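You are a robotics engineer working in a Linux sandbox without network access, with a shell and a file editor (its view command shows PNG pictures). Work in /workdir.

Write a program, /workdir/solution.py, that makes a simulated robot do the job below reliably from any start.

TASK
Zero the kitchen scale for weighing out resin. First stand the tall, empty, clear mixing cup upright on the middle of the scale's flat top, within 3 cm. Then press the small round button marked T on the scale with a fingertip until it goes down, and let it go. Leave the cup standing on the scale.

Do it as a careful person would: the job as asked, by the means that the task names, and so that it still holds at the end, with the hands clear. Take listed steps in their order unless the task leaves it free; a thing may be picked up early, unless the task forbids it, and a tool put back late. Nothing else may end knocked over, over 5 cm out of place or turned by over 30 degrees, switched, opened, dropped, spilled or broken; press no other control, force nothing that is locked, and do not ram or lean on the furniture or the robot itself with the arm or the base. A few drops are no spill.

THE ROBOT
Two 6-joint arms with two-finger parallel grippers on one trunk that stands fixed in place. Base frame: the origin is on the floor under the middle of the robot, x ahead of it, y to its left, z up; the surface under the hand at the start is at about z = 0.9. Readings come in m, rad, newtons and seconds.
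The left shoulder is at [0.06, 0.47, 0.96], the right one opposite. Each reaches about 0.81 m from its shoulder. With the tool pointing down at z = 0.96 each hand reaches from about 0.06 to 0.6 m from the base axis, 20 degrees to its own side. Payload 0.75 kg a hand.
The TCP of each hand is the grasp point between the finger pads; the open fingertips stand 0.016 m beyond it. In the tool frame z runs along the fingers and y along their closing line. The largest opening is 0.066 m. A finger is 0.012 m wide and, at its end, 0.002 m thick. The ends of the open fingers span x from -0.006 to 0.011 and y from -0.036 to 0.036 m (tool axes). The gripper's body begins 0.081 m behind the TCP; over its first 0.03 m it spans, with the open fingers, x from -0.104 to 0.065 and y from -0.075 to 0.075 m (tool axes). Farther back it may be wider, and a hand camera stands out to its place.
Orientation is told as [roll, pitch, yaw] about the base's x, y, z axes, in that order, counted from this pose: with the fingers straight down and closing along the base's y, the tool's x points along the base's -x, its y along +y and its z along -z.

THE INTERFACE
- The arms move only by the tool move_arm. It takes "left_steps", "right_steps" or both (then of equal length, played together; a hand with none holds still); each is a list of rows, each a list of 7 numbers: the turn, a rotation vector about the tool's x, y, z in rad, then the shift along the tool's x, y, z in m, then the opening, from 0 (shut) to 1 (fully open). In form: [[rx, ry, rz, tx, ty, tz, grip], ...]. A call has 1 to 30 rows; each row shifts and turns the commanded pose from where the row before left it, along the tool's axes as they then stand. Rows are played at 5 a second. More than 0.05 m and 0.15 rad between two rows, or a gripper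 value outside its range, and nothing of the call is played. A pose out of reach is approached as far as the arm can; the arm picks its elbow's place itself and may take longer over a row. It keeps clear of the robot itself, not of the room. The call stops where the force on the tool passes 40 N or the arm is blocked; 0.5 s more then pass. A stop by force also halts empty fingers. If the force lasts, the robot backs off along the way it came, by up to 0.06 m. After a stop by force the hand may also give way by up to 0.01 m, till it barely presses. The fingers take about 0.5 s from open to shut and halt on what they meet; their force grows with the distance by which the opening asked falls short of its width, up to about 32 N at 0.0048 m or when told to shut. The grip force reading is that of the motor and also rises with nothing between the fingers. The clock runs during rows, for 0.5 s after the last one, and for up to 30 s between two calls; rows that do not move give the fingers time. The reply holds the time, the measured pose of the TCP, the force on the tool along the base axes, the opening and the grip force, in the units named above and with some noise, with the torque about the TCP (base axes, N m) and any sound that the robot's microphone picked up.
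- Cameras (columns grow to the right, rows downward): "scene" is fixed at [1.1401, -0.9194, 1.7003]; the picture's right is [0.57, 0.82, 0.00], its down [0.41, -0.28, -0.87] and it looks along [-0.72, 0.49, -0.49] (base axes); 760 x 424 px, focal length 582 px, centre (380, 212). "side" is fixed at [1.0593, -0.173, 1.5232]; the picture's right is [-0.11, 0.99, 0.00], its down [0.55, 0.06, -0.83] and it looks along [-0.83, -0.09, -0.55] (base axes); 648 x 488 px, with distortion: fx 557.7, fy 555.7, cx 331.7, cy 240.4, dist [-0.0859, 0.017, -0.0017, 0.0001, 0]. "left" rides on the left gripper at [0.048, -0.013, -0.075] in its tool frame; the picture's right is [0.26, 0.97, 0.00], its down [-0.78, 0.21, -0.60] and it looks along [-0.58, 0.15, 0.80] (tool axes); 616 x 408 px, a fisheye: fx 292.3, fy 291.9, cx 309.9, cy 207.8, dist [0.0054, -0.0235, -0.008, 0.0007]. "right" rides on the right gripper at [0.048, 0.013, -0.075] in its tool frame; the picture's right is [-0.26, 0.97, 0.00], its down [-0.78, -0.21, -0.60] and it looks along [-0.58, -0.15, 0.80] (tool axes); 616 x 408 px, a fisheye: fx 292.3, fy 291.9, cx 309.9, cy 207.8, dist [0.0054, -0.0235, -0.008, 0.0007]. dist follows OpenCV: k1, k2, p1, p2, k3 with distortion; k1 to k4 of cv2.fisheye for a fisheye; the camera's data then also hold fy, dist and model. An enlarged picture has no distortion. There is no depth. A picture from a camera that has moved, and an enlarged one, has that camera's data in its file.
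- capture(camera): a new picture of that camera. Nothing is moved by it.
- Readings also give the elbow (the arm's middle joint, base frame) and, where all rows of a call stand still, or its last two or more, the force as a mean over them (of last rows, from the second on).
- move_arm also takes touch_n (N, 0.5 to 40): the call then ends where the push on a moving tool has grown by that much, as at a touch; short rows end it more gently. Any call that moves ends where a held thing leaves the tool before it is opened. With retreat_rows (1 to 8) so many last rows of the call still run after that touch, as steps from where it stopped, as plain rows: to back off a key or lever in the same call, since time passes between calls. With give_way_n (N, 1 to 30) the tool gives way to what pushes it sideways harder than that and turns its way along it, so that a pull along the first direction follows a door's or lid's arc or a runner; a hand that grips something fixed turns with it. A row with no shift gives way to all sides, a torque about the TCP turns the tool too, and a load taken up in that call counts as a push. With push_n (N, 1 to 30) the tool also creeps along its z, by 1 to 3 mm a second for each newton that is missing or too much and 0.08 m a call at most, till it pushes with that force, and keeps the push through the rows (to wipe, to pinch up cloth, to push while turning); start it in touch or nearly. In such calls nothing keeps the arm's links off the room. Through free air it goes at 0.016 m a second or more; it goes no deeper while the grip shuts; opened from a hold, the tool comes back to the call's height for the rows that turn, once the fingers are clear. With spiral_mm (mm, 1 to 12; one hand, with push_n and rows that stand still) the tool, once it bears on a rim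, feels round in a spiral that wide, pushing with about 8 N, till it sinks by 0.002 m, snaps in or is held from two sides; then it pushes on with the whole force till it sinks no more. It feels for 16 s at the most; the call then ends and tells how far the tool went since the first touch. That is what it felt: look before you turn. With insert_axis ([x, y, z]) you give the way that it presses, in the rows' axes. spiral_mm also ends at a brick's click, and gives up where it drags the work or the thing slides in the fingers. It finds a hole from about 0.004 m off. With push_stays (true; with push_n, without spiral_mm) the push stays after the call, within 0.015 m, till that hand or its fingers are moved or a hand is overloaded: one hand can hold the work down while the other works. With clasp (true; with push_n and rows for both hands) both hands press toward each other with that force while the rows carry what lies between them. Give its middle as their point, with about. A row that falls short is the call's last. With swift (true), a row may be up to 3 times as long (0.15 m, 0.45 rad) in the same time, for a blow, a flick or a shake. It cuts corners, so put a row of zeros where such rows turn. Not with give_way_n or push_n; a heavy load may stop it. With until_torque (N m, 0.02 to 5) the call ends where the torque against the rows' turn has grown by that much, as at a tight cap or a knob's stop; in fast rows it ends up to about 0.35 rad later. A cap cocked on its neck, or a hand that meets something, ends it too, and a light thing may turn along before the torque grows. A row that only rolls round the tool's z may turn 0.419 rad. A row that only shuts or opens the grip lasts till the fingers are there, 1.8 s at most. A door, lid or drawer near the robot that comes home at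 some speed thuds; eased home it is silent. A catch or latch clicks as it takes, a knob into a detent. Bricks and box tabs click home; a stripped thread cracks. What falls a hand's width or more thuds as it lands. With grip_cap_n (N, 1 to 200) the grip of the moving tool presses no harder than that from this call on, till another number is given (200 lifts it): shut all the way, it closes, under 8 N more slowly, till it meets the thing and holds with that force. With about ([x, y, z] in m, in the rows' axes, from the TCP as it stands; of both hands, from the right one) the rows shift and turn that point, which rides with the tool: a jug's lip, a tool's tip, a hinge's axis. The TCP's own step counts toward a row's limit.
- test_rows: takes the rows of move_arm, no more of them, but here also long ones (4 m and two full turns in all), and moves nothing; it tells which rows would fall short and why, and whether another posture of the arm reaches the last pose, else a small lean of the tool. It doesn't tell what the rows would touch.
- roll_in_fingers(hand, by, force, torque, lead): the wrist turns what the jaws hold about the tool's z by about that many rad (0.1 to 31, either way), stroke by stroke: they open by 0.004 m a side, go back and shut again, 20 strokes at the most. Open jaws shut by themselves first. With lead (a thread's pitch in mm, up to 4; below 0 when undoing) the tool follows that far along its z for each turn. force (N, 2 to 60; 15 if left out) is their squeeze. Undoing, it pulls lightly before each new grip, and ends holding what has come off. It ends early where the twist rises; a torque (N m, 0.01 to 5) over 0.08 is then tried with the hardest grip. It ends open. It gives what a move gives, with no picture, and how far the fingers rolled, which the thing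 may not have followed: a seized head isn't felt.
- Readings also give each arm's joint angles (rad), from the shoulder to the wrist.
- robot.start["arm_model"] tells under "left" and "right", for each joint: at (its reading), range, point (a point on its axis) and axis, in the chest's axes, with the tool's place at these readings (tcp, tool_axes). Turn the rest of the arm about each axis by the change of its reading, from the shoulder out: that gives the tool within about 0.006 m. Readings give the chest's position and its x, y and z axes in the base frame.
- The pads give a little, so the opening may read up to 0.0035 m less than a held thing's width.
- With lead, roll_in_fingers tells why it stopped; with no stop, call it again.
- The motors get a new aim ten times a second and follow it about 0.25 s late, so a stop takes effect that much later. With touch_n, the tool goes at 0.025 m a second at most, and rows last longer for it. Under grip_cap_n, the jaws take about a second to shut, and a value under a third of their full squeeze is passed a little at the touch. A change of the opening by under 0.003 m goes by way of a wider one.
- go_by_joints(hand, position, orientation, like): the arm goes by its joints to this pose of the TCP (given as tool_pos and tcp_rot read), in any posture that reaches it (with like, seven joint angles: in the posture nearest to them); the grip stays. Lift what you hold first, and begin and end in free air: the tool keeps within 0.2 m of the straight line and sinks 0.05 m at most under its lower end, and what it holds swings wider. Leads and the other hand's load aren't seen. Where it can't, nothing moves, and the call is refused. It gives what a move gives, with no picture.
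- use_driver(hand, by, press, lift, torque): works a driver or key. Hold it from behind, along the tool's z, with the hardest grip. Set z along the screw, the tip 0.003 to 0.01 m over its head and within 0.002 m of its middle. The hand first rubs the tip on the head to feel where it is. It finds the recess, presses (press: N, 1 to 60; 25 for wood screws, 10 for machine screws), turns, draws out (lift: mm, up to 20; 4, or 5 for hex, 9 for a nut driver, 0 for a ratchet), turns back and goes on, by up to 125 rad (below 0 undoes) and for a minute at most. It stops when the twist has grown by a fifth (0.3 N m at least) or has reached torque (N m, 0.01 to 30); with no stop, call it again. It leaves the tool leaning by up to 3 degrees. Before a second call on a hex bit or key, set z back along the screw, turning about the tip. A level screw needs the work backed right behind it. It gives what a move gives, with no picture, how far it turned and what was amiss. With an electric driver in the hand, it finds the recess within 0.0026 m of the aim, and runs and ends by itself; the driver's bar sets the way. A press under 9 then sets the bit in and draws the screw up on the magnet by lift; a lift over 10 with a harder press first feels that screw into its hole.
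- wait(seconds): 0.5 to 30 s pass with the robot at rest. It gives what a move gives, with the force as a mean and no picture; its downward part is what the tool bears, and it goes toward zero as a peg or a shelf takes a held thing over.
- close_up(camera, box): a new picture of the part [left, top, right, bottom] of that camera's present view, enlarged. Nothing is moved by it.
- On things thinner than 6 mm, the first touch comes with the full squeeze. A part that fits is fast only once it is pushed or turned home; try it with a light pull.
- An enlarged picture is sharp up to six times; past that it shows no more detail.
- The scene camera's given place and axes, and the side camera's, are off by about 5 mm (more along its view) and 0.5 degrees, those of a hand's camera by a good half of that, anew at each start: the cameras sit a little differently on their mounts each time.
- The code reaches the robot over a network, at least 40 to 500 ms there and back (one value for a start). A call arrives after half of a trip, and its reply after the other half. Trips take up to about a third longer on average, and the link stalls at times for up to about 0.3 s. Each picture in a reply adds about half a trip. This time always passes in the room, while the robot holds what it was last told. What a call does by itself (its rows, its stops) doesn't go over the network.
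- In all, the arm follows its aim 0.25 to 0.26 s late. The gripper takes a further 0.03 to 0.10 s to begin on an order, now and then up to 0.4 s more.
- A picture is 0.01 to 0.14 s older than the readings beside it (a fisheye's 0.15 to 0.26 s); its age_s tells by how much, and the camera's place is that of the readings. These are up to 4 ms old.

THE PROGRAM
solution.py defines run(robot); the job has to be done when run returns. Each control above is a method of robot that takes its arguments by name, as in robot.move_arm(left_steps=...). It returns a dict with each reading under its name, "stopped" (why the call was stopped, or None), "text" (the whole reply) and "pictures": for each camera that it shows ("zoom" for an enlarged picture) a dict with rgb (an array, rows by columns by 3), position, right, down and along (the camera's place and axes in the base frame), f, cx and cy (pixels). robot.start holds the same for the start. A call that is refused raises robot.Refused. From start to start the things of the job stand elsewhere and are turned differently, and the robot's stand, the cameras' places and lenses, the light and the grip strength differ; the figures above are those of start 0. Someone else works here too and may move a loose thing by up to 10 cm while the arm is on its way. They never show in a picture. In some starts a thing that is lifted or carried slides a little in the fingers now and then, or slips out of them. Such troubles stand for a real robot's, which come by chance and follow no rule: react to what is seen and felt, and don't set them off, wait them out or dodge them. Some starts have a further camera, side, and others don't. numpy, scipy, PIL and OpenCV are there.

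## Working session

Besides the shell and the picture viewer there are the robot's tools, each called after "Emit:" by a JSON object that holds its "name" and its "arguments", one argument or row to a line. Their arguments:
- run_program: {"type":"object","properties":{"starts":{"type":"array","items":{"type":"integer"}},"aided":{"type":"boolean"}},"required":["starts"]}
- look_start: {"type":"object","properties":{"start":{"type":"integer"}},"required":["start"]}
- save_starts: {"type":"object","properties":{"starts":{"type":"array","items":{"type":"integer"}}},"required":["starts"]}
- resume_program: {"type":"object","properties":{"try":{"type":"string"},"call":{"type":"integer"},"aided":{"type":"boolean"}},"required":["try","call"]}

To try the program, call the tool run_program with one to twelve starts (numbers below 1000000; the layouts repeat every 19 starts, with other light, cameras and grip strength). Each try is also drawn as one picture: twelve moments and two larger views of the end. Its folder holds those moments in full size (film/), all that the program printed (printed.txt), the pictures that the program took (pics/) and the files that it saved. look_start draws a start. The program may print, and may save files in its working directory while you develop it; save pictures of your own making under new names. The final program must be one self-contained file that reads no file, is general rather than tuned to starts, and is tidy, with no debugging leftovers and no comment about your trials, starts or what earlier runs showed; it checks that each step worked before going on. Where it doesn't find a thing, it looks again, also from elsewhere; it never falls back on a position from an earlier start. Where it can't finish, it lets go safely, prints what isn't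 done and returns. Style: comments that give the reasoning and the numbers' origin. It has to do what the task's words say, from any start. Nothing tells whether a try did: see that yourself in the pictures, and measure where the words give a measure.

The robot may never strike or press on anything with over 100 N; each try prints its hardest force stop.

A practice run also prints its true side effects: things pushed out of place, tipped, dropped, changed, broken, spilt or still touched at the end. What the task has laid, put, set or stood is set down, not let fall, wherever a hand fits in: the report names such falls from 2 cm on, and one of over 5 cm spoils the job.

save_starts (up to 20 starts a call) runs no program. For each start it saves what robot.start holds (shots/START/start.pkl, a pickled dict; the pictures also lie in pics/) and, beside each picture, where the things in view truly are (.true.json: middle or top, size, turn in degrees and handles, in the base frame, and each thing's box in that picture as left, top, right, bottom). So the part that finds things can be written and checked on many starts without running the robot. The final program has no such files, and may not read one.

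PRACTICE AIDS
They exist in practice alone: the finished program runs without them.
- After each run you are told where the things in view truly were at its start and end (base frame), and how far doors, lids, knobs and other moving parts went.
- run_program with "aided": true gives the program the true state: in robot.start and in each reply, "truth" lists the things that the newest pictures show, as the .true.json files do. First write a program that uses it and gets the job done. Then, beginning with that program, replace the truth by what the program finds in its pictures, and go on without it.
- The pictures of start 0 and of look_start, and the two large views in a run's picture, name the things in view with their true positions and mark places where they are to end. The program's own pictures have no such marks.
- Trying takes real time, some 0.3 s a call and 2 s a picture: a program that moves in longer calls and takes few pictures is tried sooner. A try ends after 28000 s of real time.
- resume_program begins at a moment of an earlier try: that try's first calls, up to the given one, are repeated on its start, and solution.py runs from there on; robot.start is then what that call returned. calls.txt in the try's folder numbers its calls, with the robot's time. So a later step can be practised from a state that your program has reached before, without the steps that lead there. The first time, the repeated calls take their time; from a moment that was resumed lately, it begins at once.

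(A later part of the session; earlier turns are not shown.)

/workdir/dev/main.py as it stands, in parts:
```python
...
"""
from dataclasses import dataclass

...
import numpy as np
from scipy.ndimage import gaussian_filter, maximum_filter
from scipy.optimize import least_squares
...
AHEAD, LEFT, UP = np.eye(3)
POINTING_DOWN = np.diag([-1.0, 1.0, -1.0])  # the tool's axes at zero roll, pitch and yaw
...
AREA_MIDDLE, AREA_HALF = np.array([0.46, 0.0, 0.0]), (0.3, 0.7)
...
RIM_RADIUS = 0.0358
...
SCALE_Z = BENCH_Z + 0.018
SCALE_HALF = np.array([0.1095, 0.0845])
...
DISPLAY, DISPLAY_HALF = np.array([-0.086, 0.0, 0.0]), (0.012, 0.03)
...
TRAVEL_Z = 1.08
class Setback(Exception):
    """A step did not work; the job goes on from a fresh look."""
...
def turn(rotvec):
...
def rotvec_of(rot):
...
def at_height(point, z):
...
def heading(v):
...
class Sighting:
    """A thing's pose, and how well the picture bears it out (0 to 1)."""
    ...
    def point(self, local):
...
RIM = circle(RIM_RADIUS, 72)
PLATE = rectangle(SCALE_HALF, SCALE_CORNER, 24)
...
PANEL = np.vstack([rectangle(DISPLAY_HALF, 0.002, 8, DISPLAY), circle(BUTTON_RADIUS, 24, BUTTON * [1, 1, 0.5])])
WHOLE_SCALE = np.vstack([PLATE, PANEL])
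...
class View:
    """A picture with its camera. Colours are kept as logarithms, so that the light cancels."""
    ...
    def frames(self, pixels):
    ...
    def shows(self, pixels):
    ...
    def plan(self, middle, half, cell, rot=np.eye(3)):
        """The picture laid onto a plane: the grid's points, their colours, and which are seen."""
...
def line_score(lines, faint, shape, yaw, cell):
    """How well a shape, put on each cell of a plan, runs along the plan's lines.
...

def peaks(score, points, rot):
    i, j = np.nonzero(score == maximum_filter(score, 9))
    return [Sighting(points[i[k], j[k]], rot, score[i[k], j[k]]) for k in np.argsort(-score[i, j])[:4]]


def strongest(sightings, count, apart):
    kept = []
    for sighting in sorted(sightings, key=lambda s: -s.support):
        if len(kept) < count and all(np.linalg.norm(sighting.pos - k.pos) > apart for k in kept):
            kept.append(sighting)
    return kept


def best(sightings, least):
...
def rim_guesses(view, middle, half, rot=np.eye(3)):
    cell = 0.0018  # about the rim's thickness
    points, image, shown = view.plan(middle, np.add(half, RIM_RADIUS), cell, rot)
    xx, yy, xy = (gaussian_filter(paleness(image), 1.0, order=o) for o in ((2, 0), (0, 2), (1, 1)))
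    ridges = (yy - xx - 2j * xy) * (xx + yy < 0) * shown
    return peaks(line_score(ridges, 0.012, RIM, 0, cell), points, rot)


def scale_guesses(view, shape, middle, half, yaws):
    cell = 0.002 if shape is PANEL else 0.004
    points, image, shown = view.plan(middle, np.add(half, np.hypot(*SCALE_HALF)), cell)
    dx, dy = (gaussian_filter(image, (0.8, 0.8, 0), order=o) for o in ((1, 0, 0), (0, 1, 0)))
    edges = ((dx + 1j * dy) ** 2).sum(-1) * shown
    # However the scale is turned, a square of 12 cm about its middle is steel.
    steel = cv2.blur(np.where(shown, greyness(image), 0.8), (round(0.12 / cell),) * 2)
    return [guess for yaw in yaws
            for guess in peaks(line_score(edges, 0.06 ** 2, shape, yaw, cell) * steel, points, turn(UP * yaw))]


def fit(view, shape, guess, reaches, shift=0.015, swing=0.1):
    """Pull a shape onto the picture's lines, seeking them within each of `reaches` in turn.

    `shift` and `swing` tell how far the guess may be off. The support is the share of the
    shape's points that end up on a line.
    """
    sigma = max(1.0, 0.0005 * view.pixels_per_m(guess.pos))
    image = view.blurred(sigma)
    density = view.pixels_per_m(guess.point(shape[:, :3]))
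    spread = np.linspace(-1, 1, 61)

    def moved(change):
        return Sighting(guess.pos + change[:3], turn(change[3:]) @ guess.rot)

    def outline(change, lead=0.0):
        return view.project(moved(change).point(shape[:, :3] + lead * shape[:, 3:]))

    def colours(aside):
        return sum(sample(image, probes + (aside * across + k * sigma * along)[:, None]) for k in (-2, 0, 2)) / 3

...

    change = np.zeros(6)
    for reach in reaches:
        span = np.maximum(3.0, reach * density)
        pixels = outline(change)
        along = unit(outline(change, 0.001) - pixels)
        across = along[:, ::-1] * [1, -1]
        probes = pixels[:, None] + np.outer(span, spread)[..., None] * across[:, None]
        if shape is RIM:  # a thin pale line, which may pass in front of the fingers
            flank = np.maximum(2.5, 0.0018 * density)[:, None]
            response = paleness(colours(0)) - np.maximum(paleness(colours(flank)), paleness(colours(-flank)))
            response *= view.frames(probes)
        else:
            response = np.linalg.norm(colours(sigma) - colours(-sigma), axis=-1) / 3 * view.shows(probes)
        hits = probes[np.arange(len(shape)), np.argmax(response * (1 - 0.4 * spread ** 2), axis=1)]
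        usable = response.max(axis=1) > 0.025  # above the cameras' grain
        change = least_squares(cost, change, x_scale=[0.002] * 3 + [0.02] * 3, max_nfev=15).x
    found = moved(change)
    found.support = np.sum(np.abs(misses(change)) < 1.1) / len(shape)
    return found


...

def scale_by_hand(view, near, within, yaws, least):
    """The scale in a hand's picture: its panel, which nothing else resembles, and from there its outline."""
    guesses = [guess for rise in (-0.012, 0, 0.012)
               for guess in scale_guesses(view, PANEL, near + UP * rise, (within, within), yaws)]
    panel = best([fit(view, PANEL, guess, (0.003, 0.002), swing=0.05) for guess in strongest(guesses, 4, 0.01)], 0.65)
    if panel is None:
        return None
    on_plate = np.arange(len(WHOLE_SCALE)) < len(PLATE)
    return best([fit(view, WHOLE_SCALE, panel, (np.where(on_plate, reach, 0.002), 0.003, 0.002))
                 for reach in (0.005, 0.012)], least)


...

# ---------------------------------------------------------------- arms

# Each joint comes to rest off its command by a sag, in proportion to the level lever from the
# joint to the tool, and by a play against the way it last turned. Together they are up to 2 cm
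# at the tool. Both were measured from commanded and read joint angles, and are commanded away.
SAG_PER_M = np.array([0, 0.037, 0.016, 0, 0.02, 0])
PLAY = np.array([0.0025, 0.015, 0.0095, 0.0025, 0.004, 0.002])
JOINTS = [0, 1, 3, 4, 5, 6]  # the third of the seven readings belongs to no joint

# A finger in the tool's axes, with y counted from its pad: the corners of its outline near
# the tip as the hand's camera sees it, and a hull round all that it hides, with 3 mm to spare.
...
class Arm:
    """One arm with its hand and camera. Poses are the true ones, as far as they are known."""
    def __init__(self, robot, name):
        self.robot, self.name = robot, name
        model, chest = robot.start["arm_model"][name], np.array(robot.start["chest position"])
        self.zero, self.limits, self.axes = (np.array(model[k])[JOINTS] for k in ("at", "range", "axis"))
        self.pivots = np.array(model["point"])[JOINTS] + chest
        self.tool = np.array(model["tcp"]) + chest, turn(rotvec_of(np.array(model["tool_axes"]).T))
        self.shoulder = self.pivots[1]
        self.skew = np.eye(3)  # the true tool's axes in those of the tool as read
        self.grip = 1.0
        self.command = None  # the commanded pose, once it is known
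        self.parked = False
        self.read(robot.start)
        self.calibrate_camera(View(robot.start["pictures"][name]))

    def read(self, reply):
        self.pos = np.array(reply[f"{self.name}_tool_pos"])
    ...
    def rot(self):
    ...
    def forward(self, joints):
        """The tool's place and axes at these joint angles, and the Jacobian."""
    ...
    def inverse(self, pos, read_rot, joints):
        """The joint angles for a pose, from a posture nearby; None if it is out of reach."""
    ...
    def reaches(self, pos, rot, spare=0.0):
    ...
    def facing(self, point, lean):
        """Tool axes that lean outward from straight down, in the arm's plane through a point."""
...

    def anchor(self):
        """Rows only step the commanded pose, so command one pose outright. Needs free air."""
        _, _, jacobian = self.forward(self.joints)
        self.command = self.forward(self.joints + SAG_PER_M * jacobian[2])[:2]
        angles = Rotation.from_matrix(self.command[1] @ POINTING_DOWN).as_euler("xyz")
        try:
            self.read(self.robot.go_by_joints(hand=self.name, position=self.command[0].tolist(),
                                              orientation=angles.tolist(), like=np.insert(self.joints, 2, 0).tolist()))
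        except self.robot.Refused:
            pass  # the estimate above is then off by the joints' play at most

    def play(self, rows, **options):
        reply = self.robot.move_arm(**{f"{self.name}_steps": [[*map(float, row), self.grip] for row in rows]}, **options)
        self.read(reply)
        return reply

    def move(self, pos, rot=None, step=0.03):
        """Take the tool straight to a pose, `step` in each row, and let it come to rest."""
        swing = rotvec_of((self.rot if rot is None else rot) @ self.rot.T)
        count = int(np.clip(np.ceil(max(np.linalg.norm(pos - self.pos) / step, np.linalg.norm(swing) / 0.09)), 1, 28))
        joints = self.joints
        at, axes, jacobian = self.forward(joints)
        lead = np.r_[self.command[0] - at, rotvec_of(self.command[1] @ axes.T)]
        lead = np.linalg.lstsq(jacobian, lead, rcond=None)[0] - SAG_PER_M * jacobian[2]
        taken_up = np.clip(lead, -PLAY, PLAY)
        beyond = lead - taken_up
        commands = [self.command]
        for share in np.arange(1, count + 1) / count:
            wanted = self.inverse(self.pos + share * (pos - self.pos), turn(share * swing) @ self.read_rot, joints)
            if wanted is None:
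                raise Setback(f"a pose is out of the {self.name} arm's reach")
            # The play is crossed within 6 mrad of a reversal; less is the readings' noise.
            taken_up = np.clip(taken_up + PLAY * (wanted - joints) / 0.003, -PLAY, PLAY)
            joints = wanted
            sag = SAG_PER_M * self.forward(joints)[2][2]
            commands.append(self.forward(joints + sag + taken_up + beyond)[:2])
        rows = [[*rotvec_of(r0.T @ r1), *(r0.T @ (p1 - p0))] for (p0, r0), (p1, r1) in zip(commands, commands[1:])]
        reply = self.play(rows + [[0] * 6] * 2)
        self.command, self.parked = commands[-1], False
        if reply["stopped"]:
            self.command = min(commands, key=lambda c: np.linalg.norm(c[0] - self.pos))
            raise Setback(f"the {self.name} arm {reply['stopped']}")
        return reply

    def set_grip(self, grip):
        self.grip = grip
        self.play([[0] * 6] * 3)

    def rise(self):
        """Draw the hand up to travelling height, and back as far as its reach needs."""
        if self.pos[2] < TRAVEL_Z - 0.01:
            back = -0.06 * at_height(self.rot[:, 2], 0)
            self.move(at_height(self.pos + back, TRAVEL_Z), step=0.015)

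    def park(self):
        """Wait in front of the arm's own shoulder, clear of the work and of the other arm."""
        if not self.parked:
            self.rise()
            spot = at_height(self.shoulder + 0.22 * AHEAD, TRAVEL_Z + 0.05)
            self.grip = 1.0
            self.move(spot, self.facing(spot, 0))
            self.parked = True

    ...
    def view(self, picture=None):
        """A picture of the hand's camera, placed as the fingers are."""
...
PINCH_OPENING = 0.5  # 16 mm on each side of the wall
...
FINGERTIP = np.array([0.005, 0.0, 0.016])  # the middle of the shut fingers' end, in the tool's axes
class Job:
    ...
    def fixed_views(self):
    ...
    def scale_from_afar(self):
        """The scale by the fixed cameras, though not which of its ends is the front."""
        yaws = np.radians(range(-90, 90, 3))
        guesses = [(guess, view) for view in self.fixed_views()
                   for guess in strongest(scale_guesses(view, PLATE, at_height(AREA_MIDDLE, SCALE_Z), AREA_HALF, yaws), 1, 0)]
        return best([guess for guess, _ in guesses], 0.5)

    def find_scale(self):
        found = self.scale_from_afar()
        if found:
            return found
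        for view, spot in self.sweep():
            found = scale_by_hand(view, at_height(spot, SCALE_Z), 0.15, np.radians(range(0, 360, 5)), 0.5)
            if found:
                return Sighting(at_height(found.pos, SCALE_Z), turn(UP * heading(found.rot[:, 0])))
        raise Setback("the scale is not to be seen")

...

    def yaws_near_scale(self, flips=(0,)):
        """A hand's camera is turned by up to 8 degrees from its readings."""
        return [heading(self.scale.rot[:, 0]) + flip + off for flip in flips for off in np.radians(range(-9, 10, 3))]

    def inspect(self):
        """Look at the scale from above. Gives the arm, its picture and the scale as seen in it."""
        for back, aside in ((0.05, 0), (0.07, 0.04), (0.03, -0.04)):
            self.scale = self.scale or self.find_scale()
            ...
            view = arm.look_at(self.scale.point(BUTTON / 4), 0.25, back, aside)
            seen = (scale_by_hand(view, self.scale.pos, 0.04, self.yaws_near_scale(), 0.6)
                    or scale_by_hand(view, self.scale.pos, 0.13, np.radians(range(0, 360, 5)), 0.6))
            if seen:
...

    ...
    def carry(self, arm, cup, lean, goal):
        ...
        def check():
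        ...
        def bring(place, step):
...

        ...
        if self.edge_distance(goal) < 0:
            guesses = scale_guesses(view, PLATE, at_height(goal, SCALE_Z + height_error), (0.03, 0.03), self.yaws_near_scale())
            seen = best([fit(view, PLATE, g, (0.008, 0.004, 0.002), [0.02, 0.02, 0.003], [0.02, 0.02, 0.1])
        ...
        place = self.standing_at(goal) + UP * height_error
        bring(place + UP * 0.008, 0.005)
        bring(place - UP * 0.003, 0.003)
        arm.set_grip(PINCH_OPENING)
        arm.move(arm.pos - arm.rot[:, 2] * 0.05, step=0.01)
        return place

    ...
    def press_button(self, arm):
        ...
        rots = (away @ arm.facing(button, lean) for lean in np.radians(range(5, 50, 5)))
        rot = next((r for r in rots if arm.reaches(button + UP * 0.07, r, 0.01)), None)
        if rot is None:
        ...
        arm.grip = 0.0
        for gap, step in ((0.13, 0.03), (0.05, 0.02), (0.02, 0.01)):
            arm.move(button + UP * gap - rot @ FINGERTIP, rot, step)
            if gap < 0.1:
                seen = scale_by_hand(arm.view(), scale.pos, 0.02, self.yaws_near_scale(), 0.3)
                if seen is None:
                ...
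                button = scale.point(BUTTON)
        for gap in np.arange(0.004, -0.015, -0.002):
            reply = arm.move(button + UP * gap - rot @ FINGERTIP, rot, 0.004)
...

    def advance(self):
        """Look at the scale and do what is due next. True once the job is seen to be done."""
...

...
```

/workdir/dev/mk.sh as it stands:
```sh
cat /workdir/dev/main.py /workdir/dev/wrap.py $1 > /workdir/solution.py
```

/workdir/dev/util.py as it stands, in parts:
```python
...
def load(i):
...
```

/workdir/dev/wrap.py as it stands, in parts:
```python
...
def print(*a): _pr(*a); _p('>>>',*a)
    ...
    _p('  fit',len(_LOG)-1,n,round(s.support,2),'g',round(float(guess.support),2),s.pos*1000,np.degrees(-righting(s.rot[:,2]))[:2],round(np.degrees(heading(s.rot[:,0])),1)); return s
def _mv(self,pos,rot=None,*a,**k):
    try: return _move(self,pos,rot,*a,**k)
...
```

```bash
cd /workdir/dev && python3 show.py '009*' && python3 show.py '009*' all
```

```text
5 8.3 r [ 278.5 -470.3 1127.8] Fz -9.4 w 0.066 0.1 cup [0.529, -0.157, 0.947] 0 | park err [-1.6 -0.5 -2.2] lean 1 skew [0. 0. 0.]
6 12.0 l [ 294.5 98.6 1162.6] Fz -17.0 w 0.066 0.0 cup [0.529, -0.157, 0.947] 0 | look_at err [-0.2 -0.7 -0.8] lean 5 skew [0. 0. 0.]
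  fit 7 PANEL 0.96 g 0.8 [356.2 79.4 916.9] [4.4 0.3] 0.0
  fit 7 WHOLE_SCALE 0.87 g 0.96 [356.1 79. 912.4] [2.9 2.7] -0.2
  fit 7 RIM 0.15 g 0.28 [ 287.3 80.8 1051.4] [-4.8 4.5] -0.4
  fit 10 RIM 1.0 g 0.76 [ 552.7 -188.3 1019.1] [ 0.3 -0.2] -0.0
11 19.2 l [ 277.3 470.5 1132.2] Fz 5.9 w 0.066 0.0 cup [0.529, -0.157, 0.947] 0 | park err [-2.8 0.3 2.2] lean 0 skew [-0.7 -3.9 0.1]
12 23.0 r [ 482.9 -195.4 1133.2] Fz -14.5 w 0.066 0.2 cup [0.529, -0.157, 0.947] 0 | look_at err [ 2.7 -0.6 1.7] lean 20 skew [0. 0. 0.]
  fit 13 RIM 1.0 g 0.9 [ 530.5 -162.2 997.2] [-1.1 -2.6] 0.1
14 26.7 r [ 525.2 -197.3 1041.5] Fz 7.7 w 0.033 0.0 cup [0.62, -0.16, 0.947] 0 | pick_up err [-1.4 2.5 -1. ] lean 25 skew [-2.2 1.6 0.8]
  fit 15 RIM 0.22 g 0.19 [ 561.2 -204.7 989.3] [ 4.2 -2.8] -0.2
>>> Looking again: the cup is no longer under the hand.
16 29.5 l [ 275.9 471.1 1131.3] Fz 4.3 w 0.033 0.1 cup [0.62, -0.16, 0.947] 0
17 31.0 r [ 525.1 -198.2 1038.7] Fz 3.3 w 0.033 0.1 cup [0.62, -0.16, 0.947] 0
18 33.1 r [ 505.1 -212.4 1076.7] Fz -9.2 w 0.033 0.0 cup [0.62, -0.16, 0.947] 0 | rise err [ 0.7 -0.4 -3.3] lean 24 skew [-2.2 1.6 0.8]
19 36.9 r [ 276.7 -471.4 1134. ] Fz 7.6 w 0.066 0.0 cup [0.62, -0.16, 0.947] 0 | park err [-3.4 -1.6 4. ] lean 0 skew [-2.2 1.6 0.8]
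20 40.6 l [ 295.7 131.2 1156.3] Fz -14.9 w 0.066 0.0 cup [0.62, -0.16, 0.947] 0 | look_at err [1.8 2.2 0. ] lean 10 skew [-0.7 -3.9 0.1]
  fit 21 PANEL 1.0 g 0.86 [364.8 67.5 919.6] [ 2.1 -0.4] 0.3
  fit 21 WHOLE_SCALE 0.93 g 1.0 [364.9 66.2 916.3] [-0.2 -0.1] -0.1
  fit 21 RIM 0.15 g 0.28 [ 291.3 84.2 1035.1] [-5. 5.4] -0.5
  fit 24 RIM 1.0 g 0.81 [ 639.5 -190.3 1018.4] [ 0.5 -0.1] -0.0
25 47.8 l [ 278.3 467.8 1132.5] Fz 7.6 w 0.066 0.1 cup [0.62, -0.16, 0.947] 0 | park err [-1.8 -2.4 2.5] lean 0 skew [-0.7 -3.7 0.1]
26 51.9 r [ 556.6 -199.9 1123.2] Fz -15.5 w 0.066 0.1 cup [0.62, -0.16, 0.947] 0 | look_at err [-0.8 -1.8 -2.5] lean 25 skew [-2.2 1.6 0.8]
  fit 27 RIM 1.0 g 0.9 [ 614. -161.6 995.6] [0. 0.4] 0.0
28 55.3 r [ 613.7 -198.7 1041.4] Fz 7.7 w 0.033 0.0 cup [0.62, -0.16, 0.947] 0 | pick_up err [ 2.3 4.6 -1.1] lean 28 skew [-2. 1.2 0.7]
  fit 29 RIM 0.86 g 0.31 [ 616.3 -160.6 994.8] [-0.3 0.7] 0.0
30 58.6 r [ 636.1 -191.9 985.8] Fz -7.8 w 0.033 0.0 cup [0.62, -0.16, 0.947] 0 | pick_up err [ 0.8 -2. -7.7] lean 27 skew [-2. 0.4 0.7]
  fit 31 RIM 0.65 g 0.86 [ 617.7 -159.5 993.7] [-0.1 0.3] 0.4
32 61.3 r [ 637.2 -190.7 995.3] Fz -7.7 w 0.033 0.0 cup [0.62, -0.16, 0.947] 0 | pick_up err [ 1. -1.6 3.1] lean 28 skew [-2. 0.4 0.7]
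33 63.0 r [ 638.4 -189.1 995.6] Fz 11.2 w 0.0039 31.9 cup [0.625, -0.161, 0.947] 0
  fit 34 RIM 0.67 g 0.65 [ 622.3 -159.6 993.9] [-0.2 0.4] -0.1
35 65.8 r [ 637.9 -188.6 1027.4] Fz 1.2 w 0.0036 32.3 cup [0.626, -0.163, 0.977] 5 | bring err [-0.7 -0.2 -2.4] lean 29 skew [-2. 0.4 0.7]
  fit 36 RIM 0.67 g 0.0 [ 621.4 -159.6 1022.9] [-3.7 -2.6] 0.0
37 71.4 r [ 394.1 52.3 1034.2] Fz -10.5 w 0.0036 31.9 cup [0.367, 0.069, 0.987] 1 | bring err [-0. 1.1 4.3] lean 28 skew [-2. 0.4 0.7]
  fit 38 RIM 0.61 g 0.0 [ 364.5 68.8 1029.2] [-4.9 2.4] 32.2
  fit 38 PLATE 0.42 g 0.36 [360.6 61.8 914.3] [ 0. -0.3] 4.2
39 74.3 r [ 389.9 47. 1016.7] Fz 5.0 w 0.0036 31.9 cup [0.365, 0.067, 0.97] 6 | bring err [-0.8 1. -8.3] lean 33 skew [-2. 0.4 0.7]
  fit 40 RIM 0.68 g 0.0 [ 360.6 63.8 1014.6] [ 4.1 -2.5] 29.9
41 77.0 r [ 390.6 44.6 1021.6] Fz -6.6 w 0.0036 31.9 cup [0.363, 0.062, 0.974] 2 | bring err [-0.1 -1.5 10.6] lean 29 skew [-2. 0.4 0.7]
  fit 42 RIM 0.65 g 0.0 [ 361. 61.2 1016.6] [-4.2 2.1] 30.2
43 80.2 r [ 390.2 44.1 1021.5] Fz -4.3 w 0.0335 0.0 cup [0.364, 0.062, 0.965] 0
44 82.5 r [ 382.5 24.2 1054.9] Fz -2.5 w 0.0335 0.1 cup [0.364, 0.062, 0.965] 0 | carry err [ 0.8 2.7 -10.4] lean 28 skew [-2. 0.4 0.7]
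45 84.4 r [ 372.3 -5.9 1085.1] Fz 7.7 w 0.0335 0.1 cup [0.364, 0.062, 0.965] 0 | rise err [-0.5 -3.7 5.1] lean 28 skew [-2. 0.4 0.7]
46 89.0 r [ 276.6 -469.2 1133.4] Fz -7.8 w 0.066 0.0 cup [0.364, 0.062, 0.965] 0 | park err [-3.5 0.6 3.4] lean 1 skew [-2. 0.4 0.7]
47 92.7 l [ 301.6 112.4 1162.5] Fz -18.4 w 0.066 0.0 cup [0.364, 0.062, 0.965] 0 | look_at err [-1. -0. -0.9] lean 5 skew [-0.7 -3.7 0.1]
  fit 48 PANEL 0.98 g 0.87 [365.3 67.6 920.3] [ 2.4 -0. ] 0.1
  fit 48 WHOLE_SCALE 0.88 g 0.98 [365.3 66.3 917.2] [-0.2 -0. ] -0.4
  fit 48 RIM 0.94 g 0.83 [ 362.2 71.1 1018.6] [ 0.4 -1.1] -0.0
49 96.4 l [ 276.6 9.3 1066.7] Fz -9.0 w 0.0 25.0 cup [0.364, 0.062, 0.965] 0 | press_button err [-0.3 2. -0. ] lean 15 skew [-0.8 -3.5 0.1]
50 98.8 l [276.5 7.9 979. ] Fz 4.3 w 0.0 24.9 cup [0.364, 0.062, 0.965] 0 | press_button err [-0.4 0.6 -7.7] lean 15 skew [-0.8 -3.5 0.1]
  fit 51 PANEL 0.68 g 0.63 [374.2 68.8 917.5] [ 3. -1.2] 0.1
  fit 51 WHOLE_SCALE 0.53 g 0.68 [374.2 68.6 915.5] [ 1.8 -0.2] -0.0
52 101.7 l [286.2 7. 955. ] Fz 5.8 w 0.0 25.1 cup [0.364, 0.062, 0.965] 0 | press_button err [0.3 0.9 3. ] lean 15 skew [ 0.1 -5.1 -0.3]
  fit 53 PANEL 0.55 g 0.38 [475.1 106.3 891.7] [1.3 5.7] -1.5
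>>> Looking again: the button is no longer under the hand.
54 104.3 l [286.3 7.3 951.9] Fz -3.0 w 0.033 0.0 cup [0.364, 0.062, 0.965] 0 | rise err [ 15.3 3.7 -128.1] lean 15 skew [ 0.1 -5.1 -0.3]
>>> Traceback (most recent call last): File "solution.py", line 787, in run if self.advance(): ~~~~~~~~~~~~^^ File "solution.py", line 779, in advance self.press_button(arm) ~~~~~~~~~~~~~~~~~^^^^^ File "solution.py", line 754, in press_button raise Setback("the button is no longer under the hand") <run_path>.Setback: the button is no longer under the hand During handling of the above exception, another exception occurred: Traceback (most recent call last): File "solution.py", line 828, in run try: _run(_Proxy(robot)) ~~~~^^^^^^^^^^^^^^^ File "solution.py", line 799, in run Job(robot).run() ~~~~~~~~~~~~~~^^ File "solution.py", line 793, in run arm.park() ~~~~~~~~^^ File "solution.py", line 441, in park self.rise() ~~~~~~~~~^^ File "solution.py", line 436, in rise self.move(at_height(self.pos + back, TRAVEL_Z), step=0.015) ~~~~~~~~~^^^^^^^^^^^^^^^^^^^^^^^^^^^^^^^^^^^^^^^^^^^^^^^^^^ File "solution.py", line 814, in _mv try: return _move(self,pos,rot,*a,**k) ~~~~~^^^^^^^^^^^^^^^^^^^^^ File "solution.py", line 414, in move raise Setback(f"a pose is out of the {self.name} arm's reach") <run_path>.Setback: a pose is out of the left arm's reach
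```

View /workdir/dev/a.png

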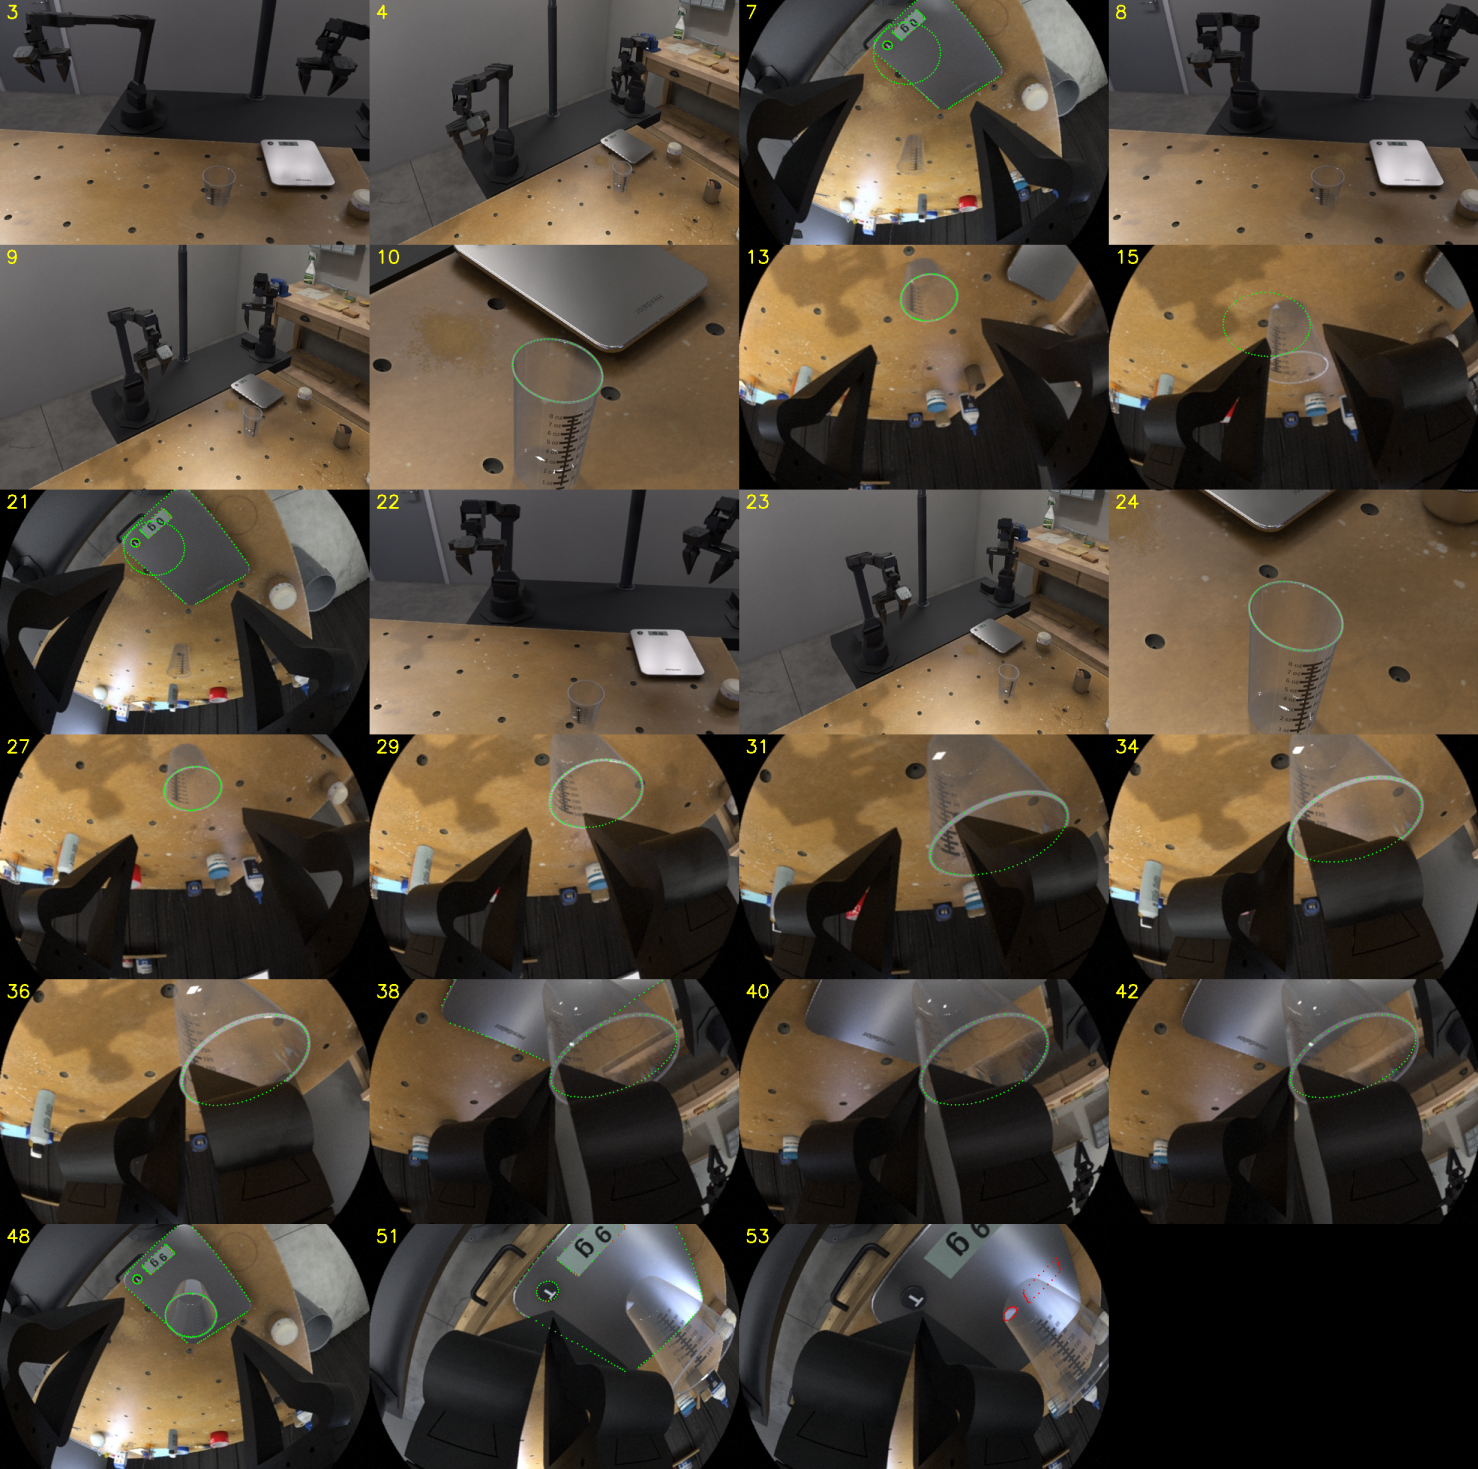

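```bash
cd /workdir/dev && cat > lag.py <<'E'
from util import *; import sys
from main import *
class R:
    def __init__(s,st): s.start=st
def data(d):
    L,F=pickle.load(open(d+'/log.pkl','rb'))
    arms={h:Arm(R(L[0][2]),h) for h in('left','right')}
    out=[]
    for i,(n,k,r) in enumerate(L):
        if n=='go_by_joints':
            a=arms[k['hand']]; a.command=(np.array(k['position']),Rotation.from_euler('xyz',k['orientation']).as_matrix()@POINTING_DOWN); a.read(r)
            a.cq=a.inverse(*a.command,a.joints)
        if n=='move_arm':
            h='left' if 'left_steps' in k else 'right'; a=arms[h]; q0=a.joints; cq=[a.cq]
            for row in k[h+'_steps']:
                p,R_=a.command; a.command=(p+R_@row[3:6],R_@turn(row[:3])); cq.append(a.inverse(*a.command,cq[-1]))
            a.cq=cq[-1]; a.read(r); p,_,J=a.forward(a.joints)
            later=None
            if i+1<len(L) and L[i+1][0]=='capture' and L[i+1][1]['camera']==h:
                v=View(L[i+1][2]['pictures'][h]); rr=v.rot@a.mount[1].T; later=a.inverse(v.pos-rr@a.mount[0]+p-a.pos,rr,a.joints)
            out.append(dict(i=i,h=h,q0=q0,q=a.joints,cq=np.array(cq),J=J,fk=p-a.pos,later=later,F=r[h+'_force'],t=r['time_s']))
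    return out
if __name__=='__main__':
  np.set_printoptions(precision=0,formatter={'float':lambda v:'%4.0f'%v})
  for e in data(glob.glob('/workdir/runs/'+sys.argv[1])[0]):
    print(e['i'],e['h'][0],len(e['cq'])-3,'dq',(e['q']-e['q0'])*1e3,'lead-sag',(e['cq'][-1]-e['q']-SAG_PER_M*e['J'][2])*1e3,'fk',e['fk']*1e3,'creep',None if e['later'] is None else (e['later']-e['q'])*1e3)
E
python3 lag.py '009*'
```

```text
5 r 7 dq [ 829 -171  124   -2   28  833] lead-sag [   4   15  -18   -3   -0   -1] fk [   0    0   -0] creep None
6 l 12 dq [ -37  112 -321    3  108 -1040] lead-sag [  -3   16  -14   -0    9   -5] fk [  -0   -0    0] creep [   2    1   -3   -2    2    1]
11 l 13 dq [-1016 -731  970    4  -81  -16] lead-sag [  -5   -8    8    3    0    1] fk [   0    0   -0] creep None
12 r 12 dq [ 580  747 -831   -3 -281   -5] lead-sag [   6   10   -3    1    2    0] fk [  -0    0    0] creep [   1    6  -10   -3    6    1]
14 r 6 dq [ -42    2  339  -14 -447  -53] lead-sag [  -6   12   10    2   -6   -9] fk [  -0    0   -0] creep [   1    2    1   -2   -1    0]
16 l 1 dq [  -3   -2    4    0    2   -2] lead-sag [  -2   -6    4    3   -2    3] fk [   0    0    0] creep None
17 r 1 dq [  -2    1    5    0   -3    0] lead-sag [  -4   11    5    2   -3   -9] fk [   0    0    0] creep None
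18 r 4 dq [  -3  -82  -10    0  103  -12] lead-sag [  -4  -22   -7    4   -1   -3] fk [  -0    0    0] creep None
19 r 12 dq [-500 -696  497  -25  612   70] lead-sag [   1  -13   15    1   -5    6] fk [   0    0    0] creep None
20 l 12 dq [ 967  581 -721    9  -35    6] lead-sag [  11   15  -10   -5    1    7] fk [   0    0   -0] creep [   2    0   -1   -2    0   -0]
25 l 12 dq [-955 -576  714   -6   33    7] lead-sag [  -5  -14   16   -3   -7   -2] fk [   0    0   -0] creep None
26 r 14 dq [ 482  969 -1078    0 -312    3] lead-sag [   6   19  -19   -2    7   -0] fk [   0    0   -1] creep [   1    6  -11   -2    5    1]
28 r 5 dq [ -56  118   92   35 -257  -63] lead-sag [  -3   -4   37   -1  -15   -2] fk [   0   -0   -0] creep [   1    2   -3   -2    3   -1]
30 r 5 dq [  -1  122  -38  -10  -63    6] lead-sag [  -3   13   -2    3    0   -1] fk [  -0    1   -0] creep [   1    4   -9   -2    4    2]
32 r 3 dq [   0    7  -44    3   30    0] lead-sag [  -2   10    6    6   -9   -4] fk [  -1    1    0] creep None
33 r 1 dq [   0    0    2    5  -14    0] lead-sag [  -2   10    4    1    5   -4] fk [  -0    1    0] creep [   1    5  -11   -1    7    1]
35 r 4 dq [   0   37 -175    2  133   -6] lead-sag [  -3   22  -30    1   16   -0] fk [  -0    1    0] creep [   0    8  -15   -1    8    0]
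37 r 18 dq [ 523 -143  236   80  -82  -15] lead-sag [  -1   13    1    9   -2   -5] fk [   0    0    0] creep [   0   11  -21   -0   12   -1]
39 r 3 dq [  -5 -113  284   33 -250  -33] lead-sag [  -3  -27    6    3   -1   -3] fk [   0    0   -0] creep [   0    6  -12   -2    7   -0]
41 r 3 dq [   0   50 -127  -17  147   15] lead-sag [  -3   14   -1    1   -3    2] fk [  -0    0    0] creep [   1    8  -15   -2    7    1]
43 r 1 dq [   0    0   -2    0    5    0] lead-sag [  -3   14    1    1   -8    2] fk [  -0    0    0] creep None
44 r 5 dq [ -11  -71    6    0   84   -3] lead-sag [  -4  -36    8    5    0   -2] fk [   1   -0   -1] creep None
45 r 3 dq [ -17 -126  104    7   15  -18] lead-sag [  -1  -26    7    7    6    2] fk [   0    0   -0] creep None
46 r 16 dq [-909 -840  733 -131  578  124] lead-sag [  -8  -14   -1    1   -2   -4] fk [   0    1    0] creep None
47 l 12 dq [ 974  768 -1033   -3  180    8] lead-sag [  -5   16   -8    4   -1   -7] fk [  -0    0    0] creep [   2    1   -2   -1    0    1]
49 l 5 dq [ 253  290 -129 -271 -117   -3] lead-sag [   1   17  -13    1   -5   -1] fk [  -0   -0   -0] creep None
50 l 5 dq [  -2  -74  425   27 -335   89] lead-sag [   3  -23    1   -5   -3    4] fk [  -0   -0    1] creep [   3    0   -1   -3    1    1]
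52 l 3 dq [ -10   32   32  -20  -54    5] lead-sag [  -0   12    4   -6   -4    6] fk [   0    0   -1] creep [   2   -1    2   -2   -2    2]
54 l 1 dq [   0    7   -2   -1    2    0] lead-sag [  -0    5    6   -5   -6    6] fk [   0   -0   -0] creep None
```

```bash
cd /workdir/dev && cat > lag2.py <<'E'
from lag import *
np.set_printoptions(precision=0,formatter={'float':lambda v:'%4.1f'%v})
for d in sorted(glob.glob('/workdir/runs/'+sys.argv[1])):
    tk={'left':np.zeros(6),'right':np.zeros(6)}
    for e in data(d):
        h=e['h']
        # backlash operator on the command
        for a,b in zip(e['cq'],e['cq'][1:]): tk[h]=np.clip(tk[h]+b-a,-PLAY,PLAY)
        res=e['J']@(e['q']-(e['cq'][-1]-SAG_PER_M*e['J'][2]-tk[h]))
        print(e['i'],h[0],'taken',tk[h]*1e3,'resid',res*1e3)
E
python3 lag2.py '009*'
```

```text
5 r taken [ 2.5 15.0 -9.5 -2.5  0.4  2.0] resid [-1.2 -0.4 -2.3  0.0  8.2 -4.7]
6 l taken [-2.5 15.0 -9.5  2.5  4.0 -2.0] resid [-0.4 -0.8 -0.5 -3.3  1.4  1.3]
11 l taken [-2.5 -15.0  9.5 -2.5  4.0 -2.0] resid [-2.2  0.4  1.2  4.8 -2.0 -4.7]
12 r taken [ 2.5 15.0 -9.5 -0.7  4.0 -2.0] resid [ 2.1 -1.3 -0.6 -3.0 -0.3 -2.1]
14 r taken [-2.5 15.0  9.5 -2.5 -4.0 -2.0] resid [-0.5  1.1 -1.5 -2.6  2.9 -3.0]
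16 l taken [-2.5 -15.0  9.5 -2.5  4.0 -2.0] resid [-3.5  1.1  0.5  4.6  2.0 -3.7]
17 r taken [-2.5 15.0  9.5 -2.5 -4.0 -2.0] resid [-0.3 -0.0 -3.7 -4.1  5.5 -5.0]
18 r taken [-2.5 -15.0 -9.5  0.3  4.0 -2.0] resid [ 0.4  0.0 -3.1 -7.7  6.7 -0.4]
19 r taken [-2.5 -15.0  9.5 -2.5  4.0 -2.0] resid [-1.3 -1.4  1.9 -3.1  2.0  3.4]
20 l taken [ 2.5 15.0 -9.5 -2.5  4.0 -2.0] resid [ 2.1  2.3 -0.2  2.1  2.9 -0.9]
25 l taken [-2.5 -15.0  9.5 -2.5  4.0 -2.0] resid [-1.7 -0.5  2.1 -0.2  3.8 -2.7]
26 r taken [ 2.5 15.0 -9.5  2.5  4.0 -2.0] resid [-0.4 -1.2 -1.1  1.0  4.3  0.2]
28 r taken [-2.5 15.0  9.5  2.5 -4.0 -2.0] resid [ 2.3  2.2 -2.3  1.2  4.1  1.5]
30 r taken [-2.5 15.0 -9.5 -2.5 -4.0  2.0] resid [ 2.1  0.2  1.9  0.4 -10.7 -2.9]
32 r taken [-1.0 12.6 -9.5  2.5  4.0 -0.9] resid [ 0.2 -0.3  3.4 -1.8 -1.4 -3.0]
33 r taken [-1.0 12.6 -9.5  2.5  4.0 -0.9] resid [ 1.7  1.6  4.0  8.0 -10.1 -2.2]
35 r taken [-2.5 15.0 -9.5  2.5  4.0 -2.0] resid [-0.6  0.4 -2.1 -0.2  1.0  2.4]
37 r taken [ 2.5 15.0 -9.5  2.5  4.0 -1.4] resid [-0.3  0.8  2.5 -0.1 -5.9 -0.6]
39 r taken [-2.5 -15.0  9.5  2.5 -4.0 -2.0] resid [ 0.3  0.5 -8.6 -10.7  7.0 -0.7]
41 r taken [-2.5 15.0 -9.5 -2.5  4.0  2.0] resid [ 0.5 -0.0  2.0 -1.4 -3.5  0.5]
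43 r taken [-2.5 15.0 -9.5 -2.5  4.0  2.0] resid [ 0.1 -0.5  2.3 -3.9 -1.9  0.9]
44 r taken [-2.5 -15.0  2.3  1.3  4.0 -2.0] resid [ 1.1  1.9 -10.6 -17.8  7.5  1.8]
45 r taken [-2.5 -15.0  9.5  2.5  4.0 -2.0] resid [ 2.0  0.2 -6.8 -12.6  1.4  1.9]
46 r taken [-2.5 -15.0 -9.5 -2.5  4.0 -2.0] resid [-0.3  0.5  2.5 -3.7 -3.2  2.2]
47 l taken [ 2.5 15.0 -9.5 -2.5  4.0 -2.0] resid [-2.2 -0.1  0.8  5.6 -3.0  0.6]
49 l taken [ 2.5 15.0 -9.5 -2.5  4.0 -2.0] resid [-1.2  2.0  0.2 10.5  1.0  0.7]
50 l taken [ 2.5 -15.0  9.5  2.5 -4.0  2.0] resid [-1.5  1.0 -7.2 13.8 12.8 -1.8]
52 l taken [-2.5 15.0  9.5 -2.5 -4.0  2.0] resid [ 0.1  1.2 -3.3  6.9  6.4 -1.4]
54 l taken [-2.5 15.0  9.5 -2.5 -4.0  2.0] resid [ 0.2  1.3 -6.2 13.9  7.8 -1.0]
```

```bash
cd /workdir/dev && cp main.py main_v1.py && cat > ed1.py <<'E'
import re
s=open('main.py').read()
def rep(a,b):
    global s
    assert s.count(a)==1,(s.count(a),a)
    s=s.replace(a,b)
def between(a,b,new):
    global s
    i=s.index(a); j=s.index(b,i); s=s[:i]+new+s[j:]
rep("from scipy.ndimage import gaussian_filter, maximum_filter","from scipy.ndimage import binary_fill_holes, find_objects, gaussian_filter, label, maximum_filter")
between("def peaks(","def strongest",'''def peaks(score, points, rot, border):
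    """The best few places of a plan, leaving out a border of so many cells."""
    inner = (slice(round(border), -round(border)),) * 2
    score, points = score[inner], points[inner]
    i, j = np.nonzero(score == maximum_filter(score, 9))
    return [Sighting(points[i[k], j[k]], rot, score[i[k], j[k]]) for k in np.argsort(-score[i, j])[:4]]


''')
rep("RIM, 0, cell), points, rot)","RIM, 0, cell), points, rot, RIM_RADIUS / cell)")
rep("""    cell = 0.002 if shape is PANEL else 0.004
    points, image, shown = view.plan(middle, np.add(half, np.hypot(*SCALE_HALF)), cell)""","""    cell, radius = 0.002 if shape is PANEL else 0.004, np.hypot(*SCALE_HALF)
    points, image, shown = view.plan(middle, np.add(half, radius), cell)""")
rep("""    return [guess for yaw in yaws
            for guess in peaks(line_score(edges, 0.06 ** 2, shape, yaw, cell) * steel, points, turn(UP * yaw))]""","""    scores = ((yaw, line_score(edges, 0.06 ** 2, shape, yaw, cell) * steel) for yaw in yaws)
    return [guess for yaw, score in scores for guess in peaks(score, points, turn(UP * yaw), radius / cell)]""")
rep("""    `shift` and `swing` tell how far the guess may be off. The support is the share of the
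    shape's points that end up on a line.""","""    `shift` and `swing` tell how far the guess may be off. The support is the share of the
    shape's points in view that end up on a line; at least half count as in view.""")
rep("""    spread = np.linspace(-1, 1, 61)
""","""    spread = np.linspace(-1, 1, 61)
    in_view = view.frames if shape is RIM else view.shows  # the rim may pass in front of the fingers
""")
rep("""        if shape is RIM:  # a thin pale line, which may pass in front of the fingers""","""        if shape is RIM:  # a thin pale line rather than an edge""")
rep("""            response *= view.frames(probes)
        else:
            response = np.linalg.norm(colours(sigma) - colours(-sigma), axis=-1) / 3 * view.shows(probes)
""","""        else:
            response = np.linalg.norm(colours(sigma) - colours(-sigma), axis=-1) / 3
        response *= in_view(probes)
""")
rep("< 1.1) / len(shape)","< 1.1) / max(in_view(outline(change)).sum(), len(shape) / 2)")
between("def scale_by_hand","# ---------------------------------------------------------------- arms",'''def scale_by_hand(view, near, within, yaws):
    """The scale in a hand's picture: its panel, which nothing else resembles, and from there its outline."""
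    guesses = [guess for rise in (-0.012, 0, 0.012)
               for guess in scale_guesses(view, PANEL, near + UP * rise, (within, within), yaws)]
    panels = [fit(view, PANEL, guess, (0.003, 0.002), swing=0.05) for guess in strongest(guesses, 4, 0.01)]
    on_plate = np.arange(len(WHOLE_SCALE)) < len(PLATE)
    return best([fit(view, WHOLE_SCALE, panel, (np.where(on_plate, reach, 0.002), 0.003, 0.002))
                 for panel in panels if panel.support > 0.65 for reach in (0.005, 0.012)], 0.55)


def reads_zero(view, scale):
    """Whether the display shows "0 g": two signs, of which the first has the tall hole of a nought."""
    cell = 0.00025
    panel = fit(view, PANEL, scale, (0.003, 0.002), swing=0.02)
    grey = view.plan(panel.point(DISPLAY), np.subtract(DISPLAY_HALF, 0.0015), cell, panel.rot)[1].mean(axis=-1)
    ink = grey < (grey.min() + np.median(grey)) / 2
    signs = [box for box in find_objects(label(ink)[0]) if len(ink[box]) * cell > 0.005]
    if len(signs) != 2:
        return False
    digit = ink[max(signs, key=lambda box: box[1].start)]
    return (binary_fill_holes(digit) & ~digit).any(axis=1).mean() > 0.6


''')
between("# Each joint comes to rest","JOINTS =",'''# Each joint comes to rest off its command by a sag, in proportion to the level lever from the
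# joint to the tool, and by a play against the way it last turned, which grows with the load.
# Together they are up to 2 cm at the tool. Both were measured as the difference of commanded
# and read joint angles, and are commanded away.
SAG_PER_M = np.array([0, 0.047, 0.016, 0, 0.02, 0])
PLAY = np.array([0.0025, 0.0105, 0.0067, 0.0025, 0.003, 0.002])
PLAY_PER_SAG = 0.4
''')
rep("""        self.command = None  # the commanded pose, once it is known
        self.parked = False
        self.read(robot.start)
""","""        self.parked = False
        self.read(robot.start)
        self.aim = self.joints  # where the joints were last sent
        self.way = np.zeros(6)  # the side of its play that each joint bears on, from -1 to 1
""")
between("    def anchor(self)","    def play(",'''    def command(self, aim, way):
        """The pose to command so that the joints come to rest at their aim."""
        sag = SAG_PER_M * self.forward(aim)[2][2]
        return self.forward(aim + sag + way * (PLAY + PLAY_PER_SAG * np.abs(sag)))[:2]

    def anchor(self):
        """Rows only step the commanded pose, which no reading tells; so command the present pose outright."""
        self.aim, self.way = self.joints, np.zeros(6)
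        pos, rot = self.command(self.aim, self.way)
        angles = Rotation.from_matrix(rot @ POINTING_DOWN).as_euler("xyz")
        with suppress(self.robot.Refused):  # the command is then off by the joints' play at most
            self.read(self.robot.go_by_joints(hand=self.name, position=pos.tolist(), orientation=angles.tolist(),
                                              like=np.insert(self.joints, 2, 0).tolist()))

''')
between("    def move(self","    def set_grip",'''    def move(self, pos, rot, step=0.03):
        """Take the tool straight to a pose, `step` in each row, and let it come to rest."""
        start, start_rot, _ = self.forward(self.aim)
        # Over a short way the tool keeps its present miss of the aim; over a long one it gets a new one.
        shift = pos - (self.pos if np.linalg.norm(pos - self.pos) < 0.08 else start)
        swing = rotvec_of(rot @ self.skew.T @ start_rot.T)
        count = int(np.clip(np.ceil(max(np.linalg.norm(shift) / step, np.linalg.norm(swing) / 0.09)), 1, 28))
        aim, way = self.aim, self.way
        commands = [self.command(aim, way)]
        for share in np.arange(1, count + 1) / count:
            before, aim = aim, self.inverse(start + share * shift, turn(share * swing) @ start_rot, aim)
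            if aim is None:
                raise Setback(f"a pose is out of the {self.name} arm's reach")
            way = np.clip(way + (aim - before) / 0.003, -1, 1)  # the play is crossed within 6 mrad of a reversal
            commands.append(self.command(aim, way))
        rows = [[*rotvec_of(r0.T @ r1), *(r0.T @ (p1 - p0))] for (p0, r0), (p1, r1) in zip(commands, commands[1:])]
        reply = self.play(rows + [[0] * 6] * 2)
        self.aim, self.way, self.parked = aim, way, False
        if reply["stopped"]:
            self.anchor()
            raise Setback(f"the {self.name} arm stopped: {reply['stopped']}")
        return reply

''')
between("    def rise(self)","    def park(",'''    def rise(self):
        """Draw the fingertips straight up to travelling height, leaning outward as far as the reach needs."""
        if self.pos[2] < TRAVEL_Z - 0.015:
            top, across = at_height(self.pos, TRAVEL_Z), self.facing(self.pos, 0)[:, 1]
            rots = (turn(-across * lean) @ self.rot for lean in np.radians(range(0, 60, 3)))
            self.move(top, next((rot for rot in rots if self.reaches(top, rot, 0.006)), self.rot), 0.012)

''')
rep("from dataclasses import dataclass","from contextlib import suppress\nfrom dataclasses import dataclass")
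between("        guesses = [(guess, view) for view in self.fixed_views()","    def find_scale",'''        return best([guess for view in self.fixed_views()
                     for guess in scale_guesses(view, PLATE, at_height(AREA_MIDDLE, SCALE_Z), AREA_HALF, yaws)], 0.5)

''')
rep("np.radians(range(0, 360, 5)), 0.5)","np.radians(range(0, 360, 5)))")
rep("self.yaws_near_scale(), 0.6)","self.yaws_near_scale())")
rep("np.radians(range(0, 360, 5)), 0.6))","np.radians(range(0, 360, 5))))")
rep("""    def yaws_near_scale(self, flips=(0,)):""","""    def yaws_near_scale(self):""")
rep("""[heading(self.scale.rot[:, 0]) + flip + off for flip in flips for off in np.radians(range(-9, 10, 3))]""","""heading(self.scale.rot[:, 0]) + np.radians(range(-9, 10, 3))""")
rep("""        bring(place + UP * 0.008, 0.005)
        bring(place - UP * 0.003, 0.003)
        arm.set_grip(PINCH_OPENING)
        arm.move(arm.pos - arm.rot[:, 2] * 0.05, step=0.01)
""","""        bring(place + UP * 0.01, 0.005)
        arm.move(arm.pos + UP * (place[2] - cup.pos[2] - 0.005), arm.rot, 0.003)
        check()
        arm.set_grip(PINCH_OPENING)
        arm.rise()
""")
rep("((0.13, 0.03), (0.05, 0.02), (0.02, 0.01))","((0.13, 0.03), (0.06, 0.02), (0.025, 0.01))")
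rep("self.yaws_near_scale(), 0.3)","self.yaws_near_scale())")
rep("arm.reaches(button + UP * 0.07, r, 0.01)","arm.reaches(button + UP * 0.13 - r @ FINGERTIP, r, 0.003)")
between("        for gap in np.arange(0.004","    def advance",'''        reply = arm.move(button + UP * 0.005 - rot @ FINGERTIP, rot, 0.005)
        for _ in range(12):
            if "click" in reply["text"]:
                self.pressed = True
                break
            reply = arm.move(arm.pos - UP * 0.003, rot)
        arm.rise()

''')
open('main.py','w').write(s)
E
python3 ed1.py && sed -i 's/def _mv(self,pos,rot=None/def _mv(self,pos,rot/' wrap.py && sh mk.sh && python3 -c "import main"
```

```text
(no output)
```

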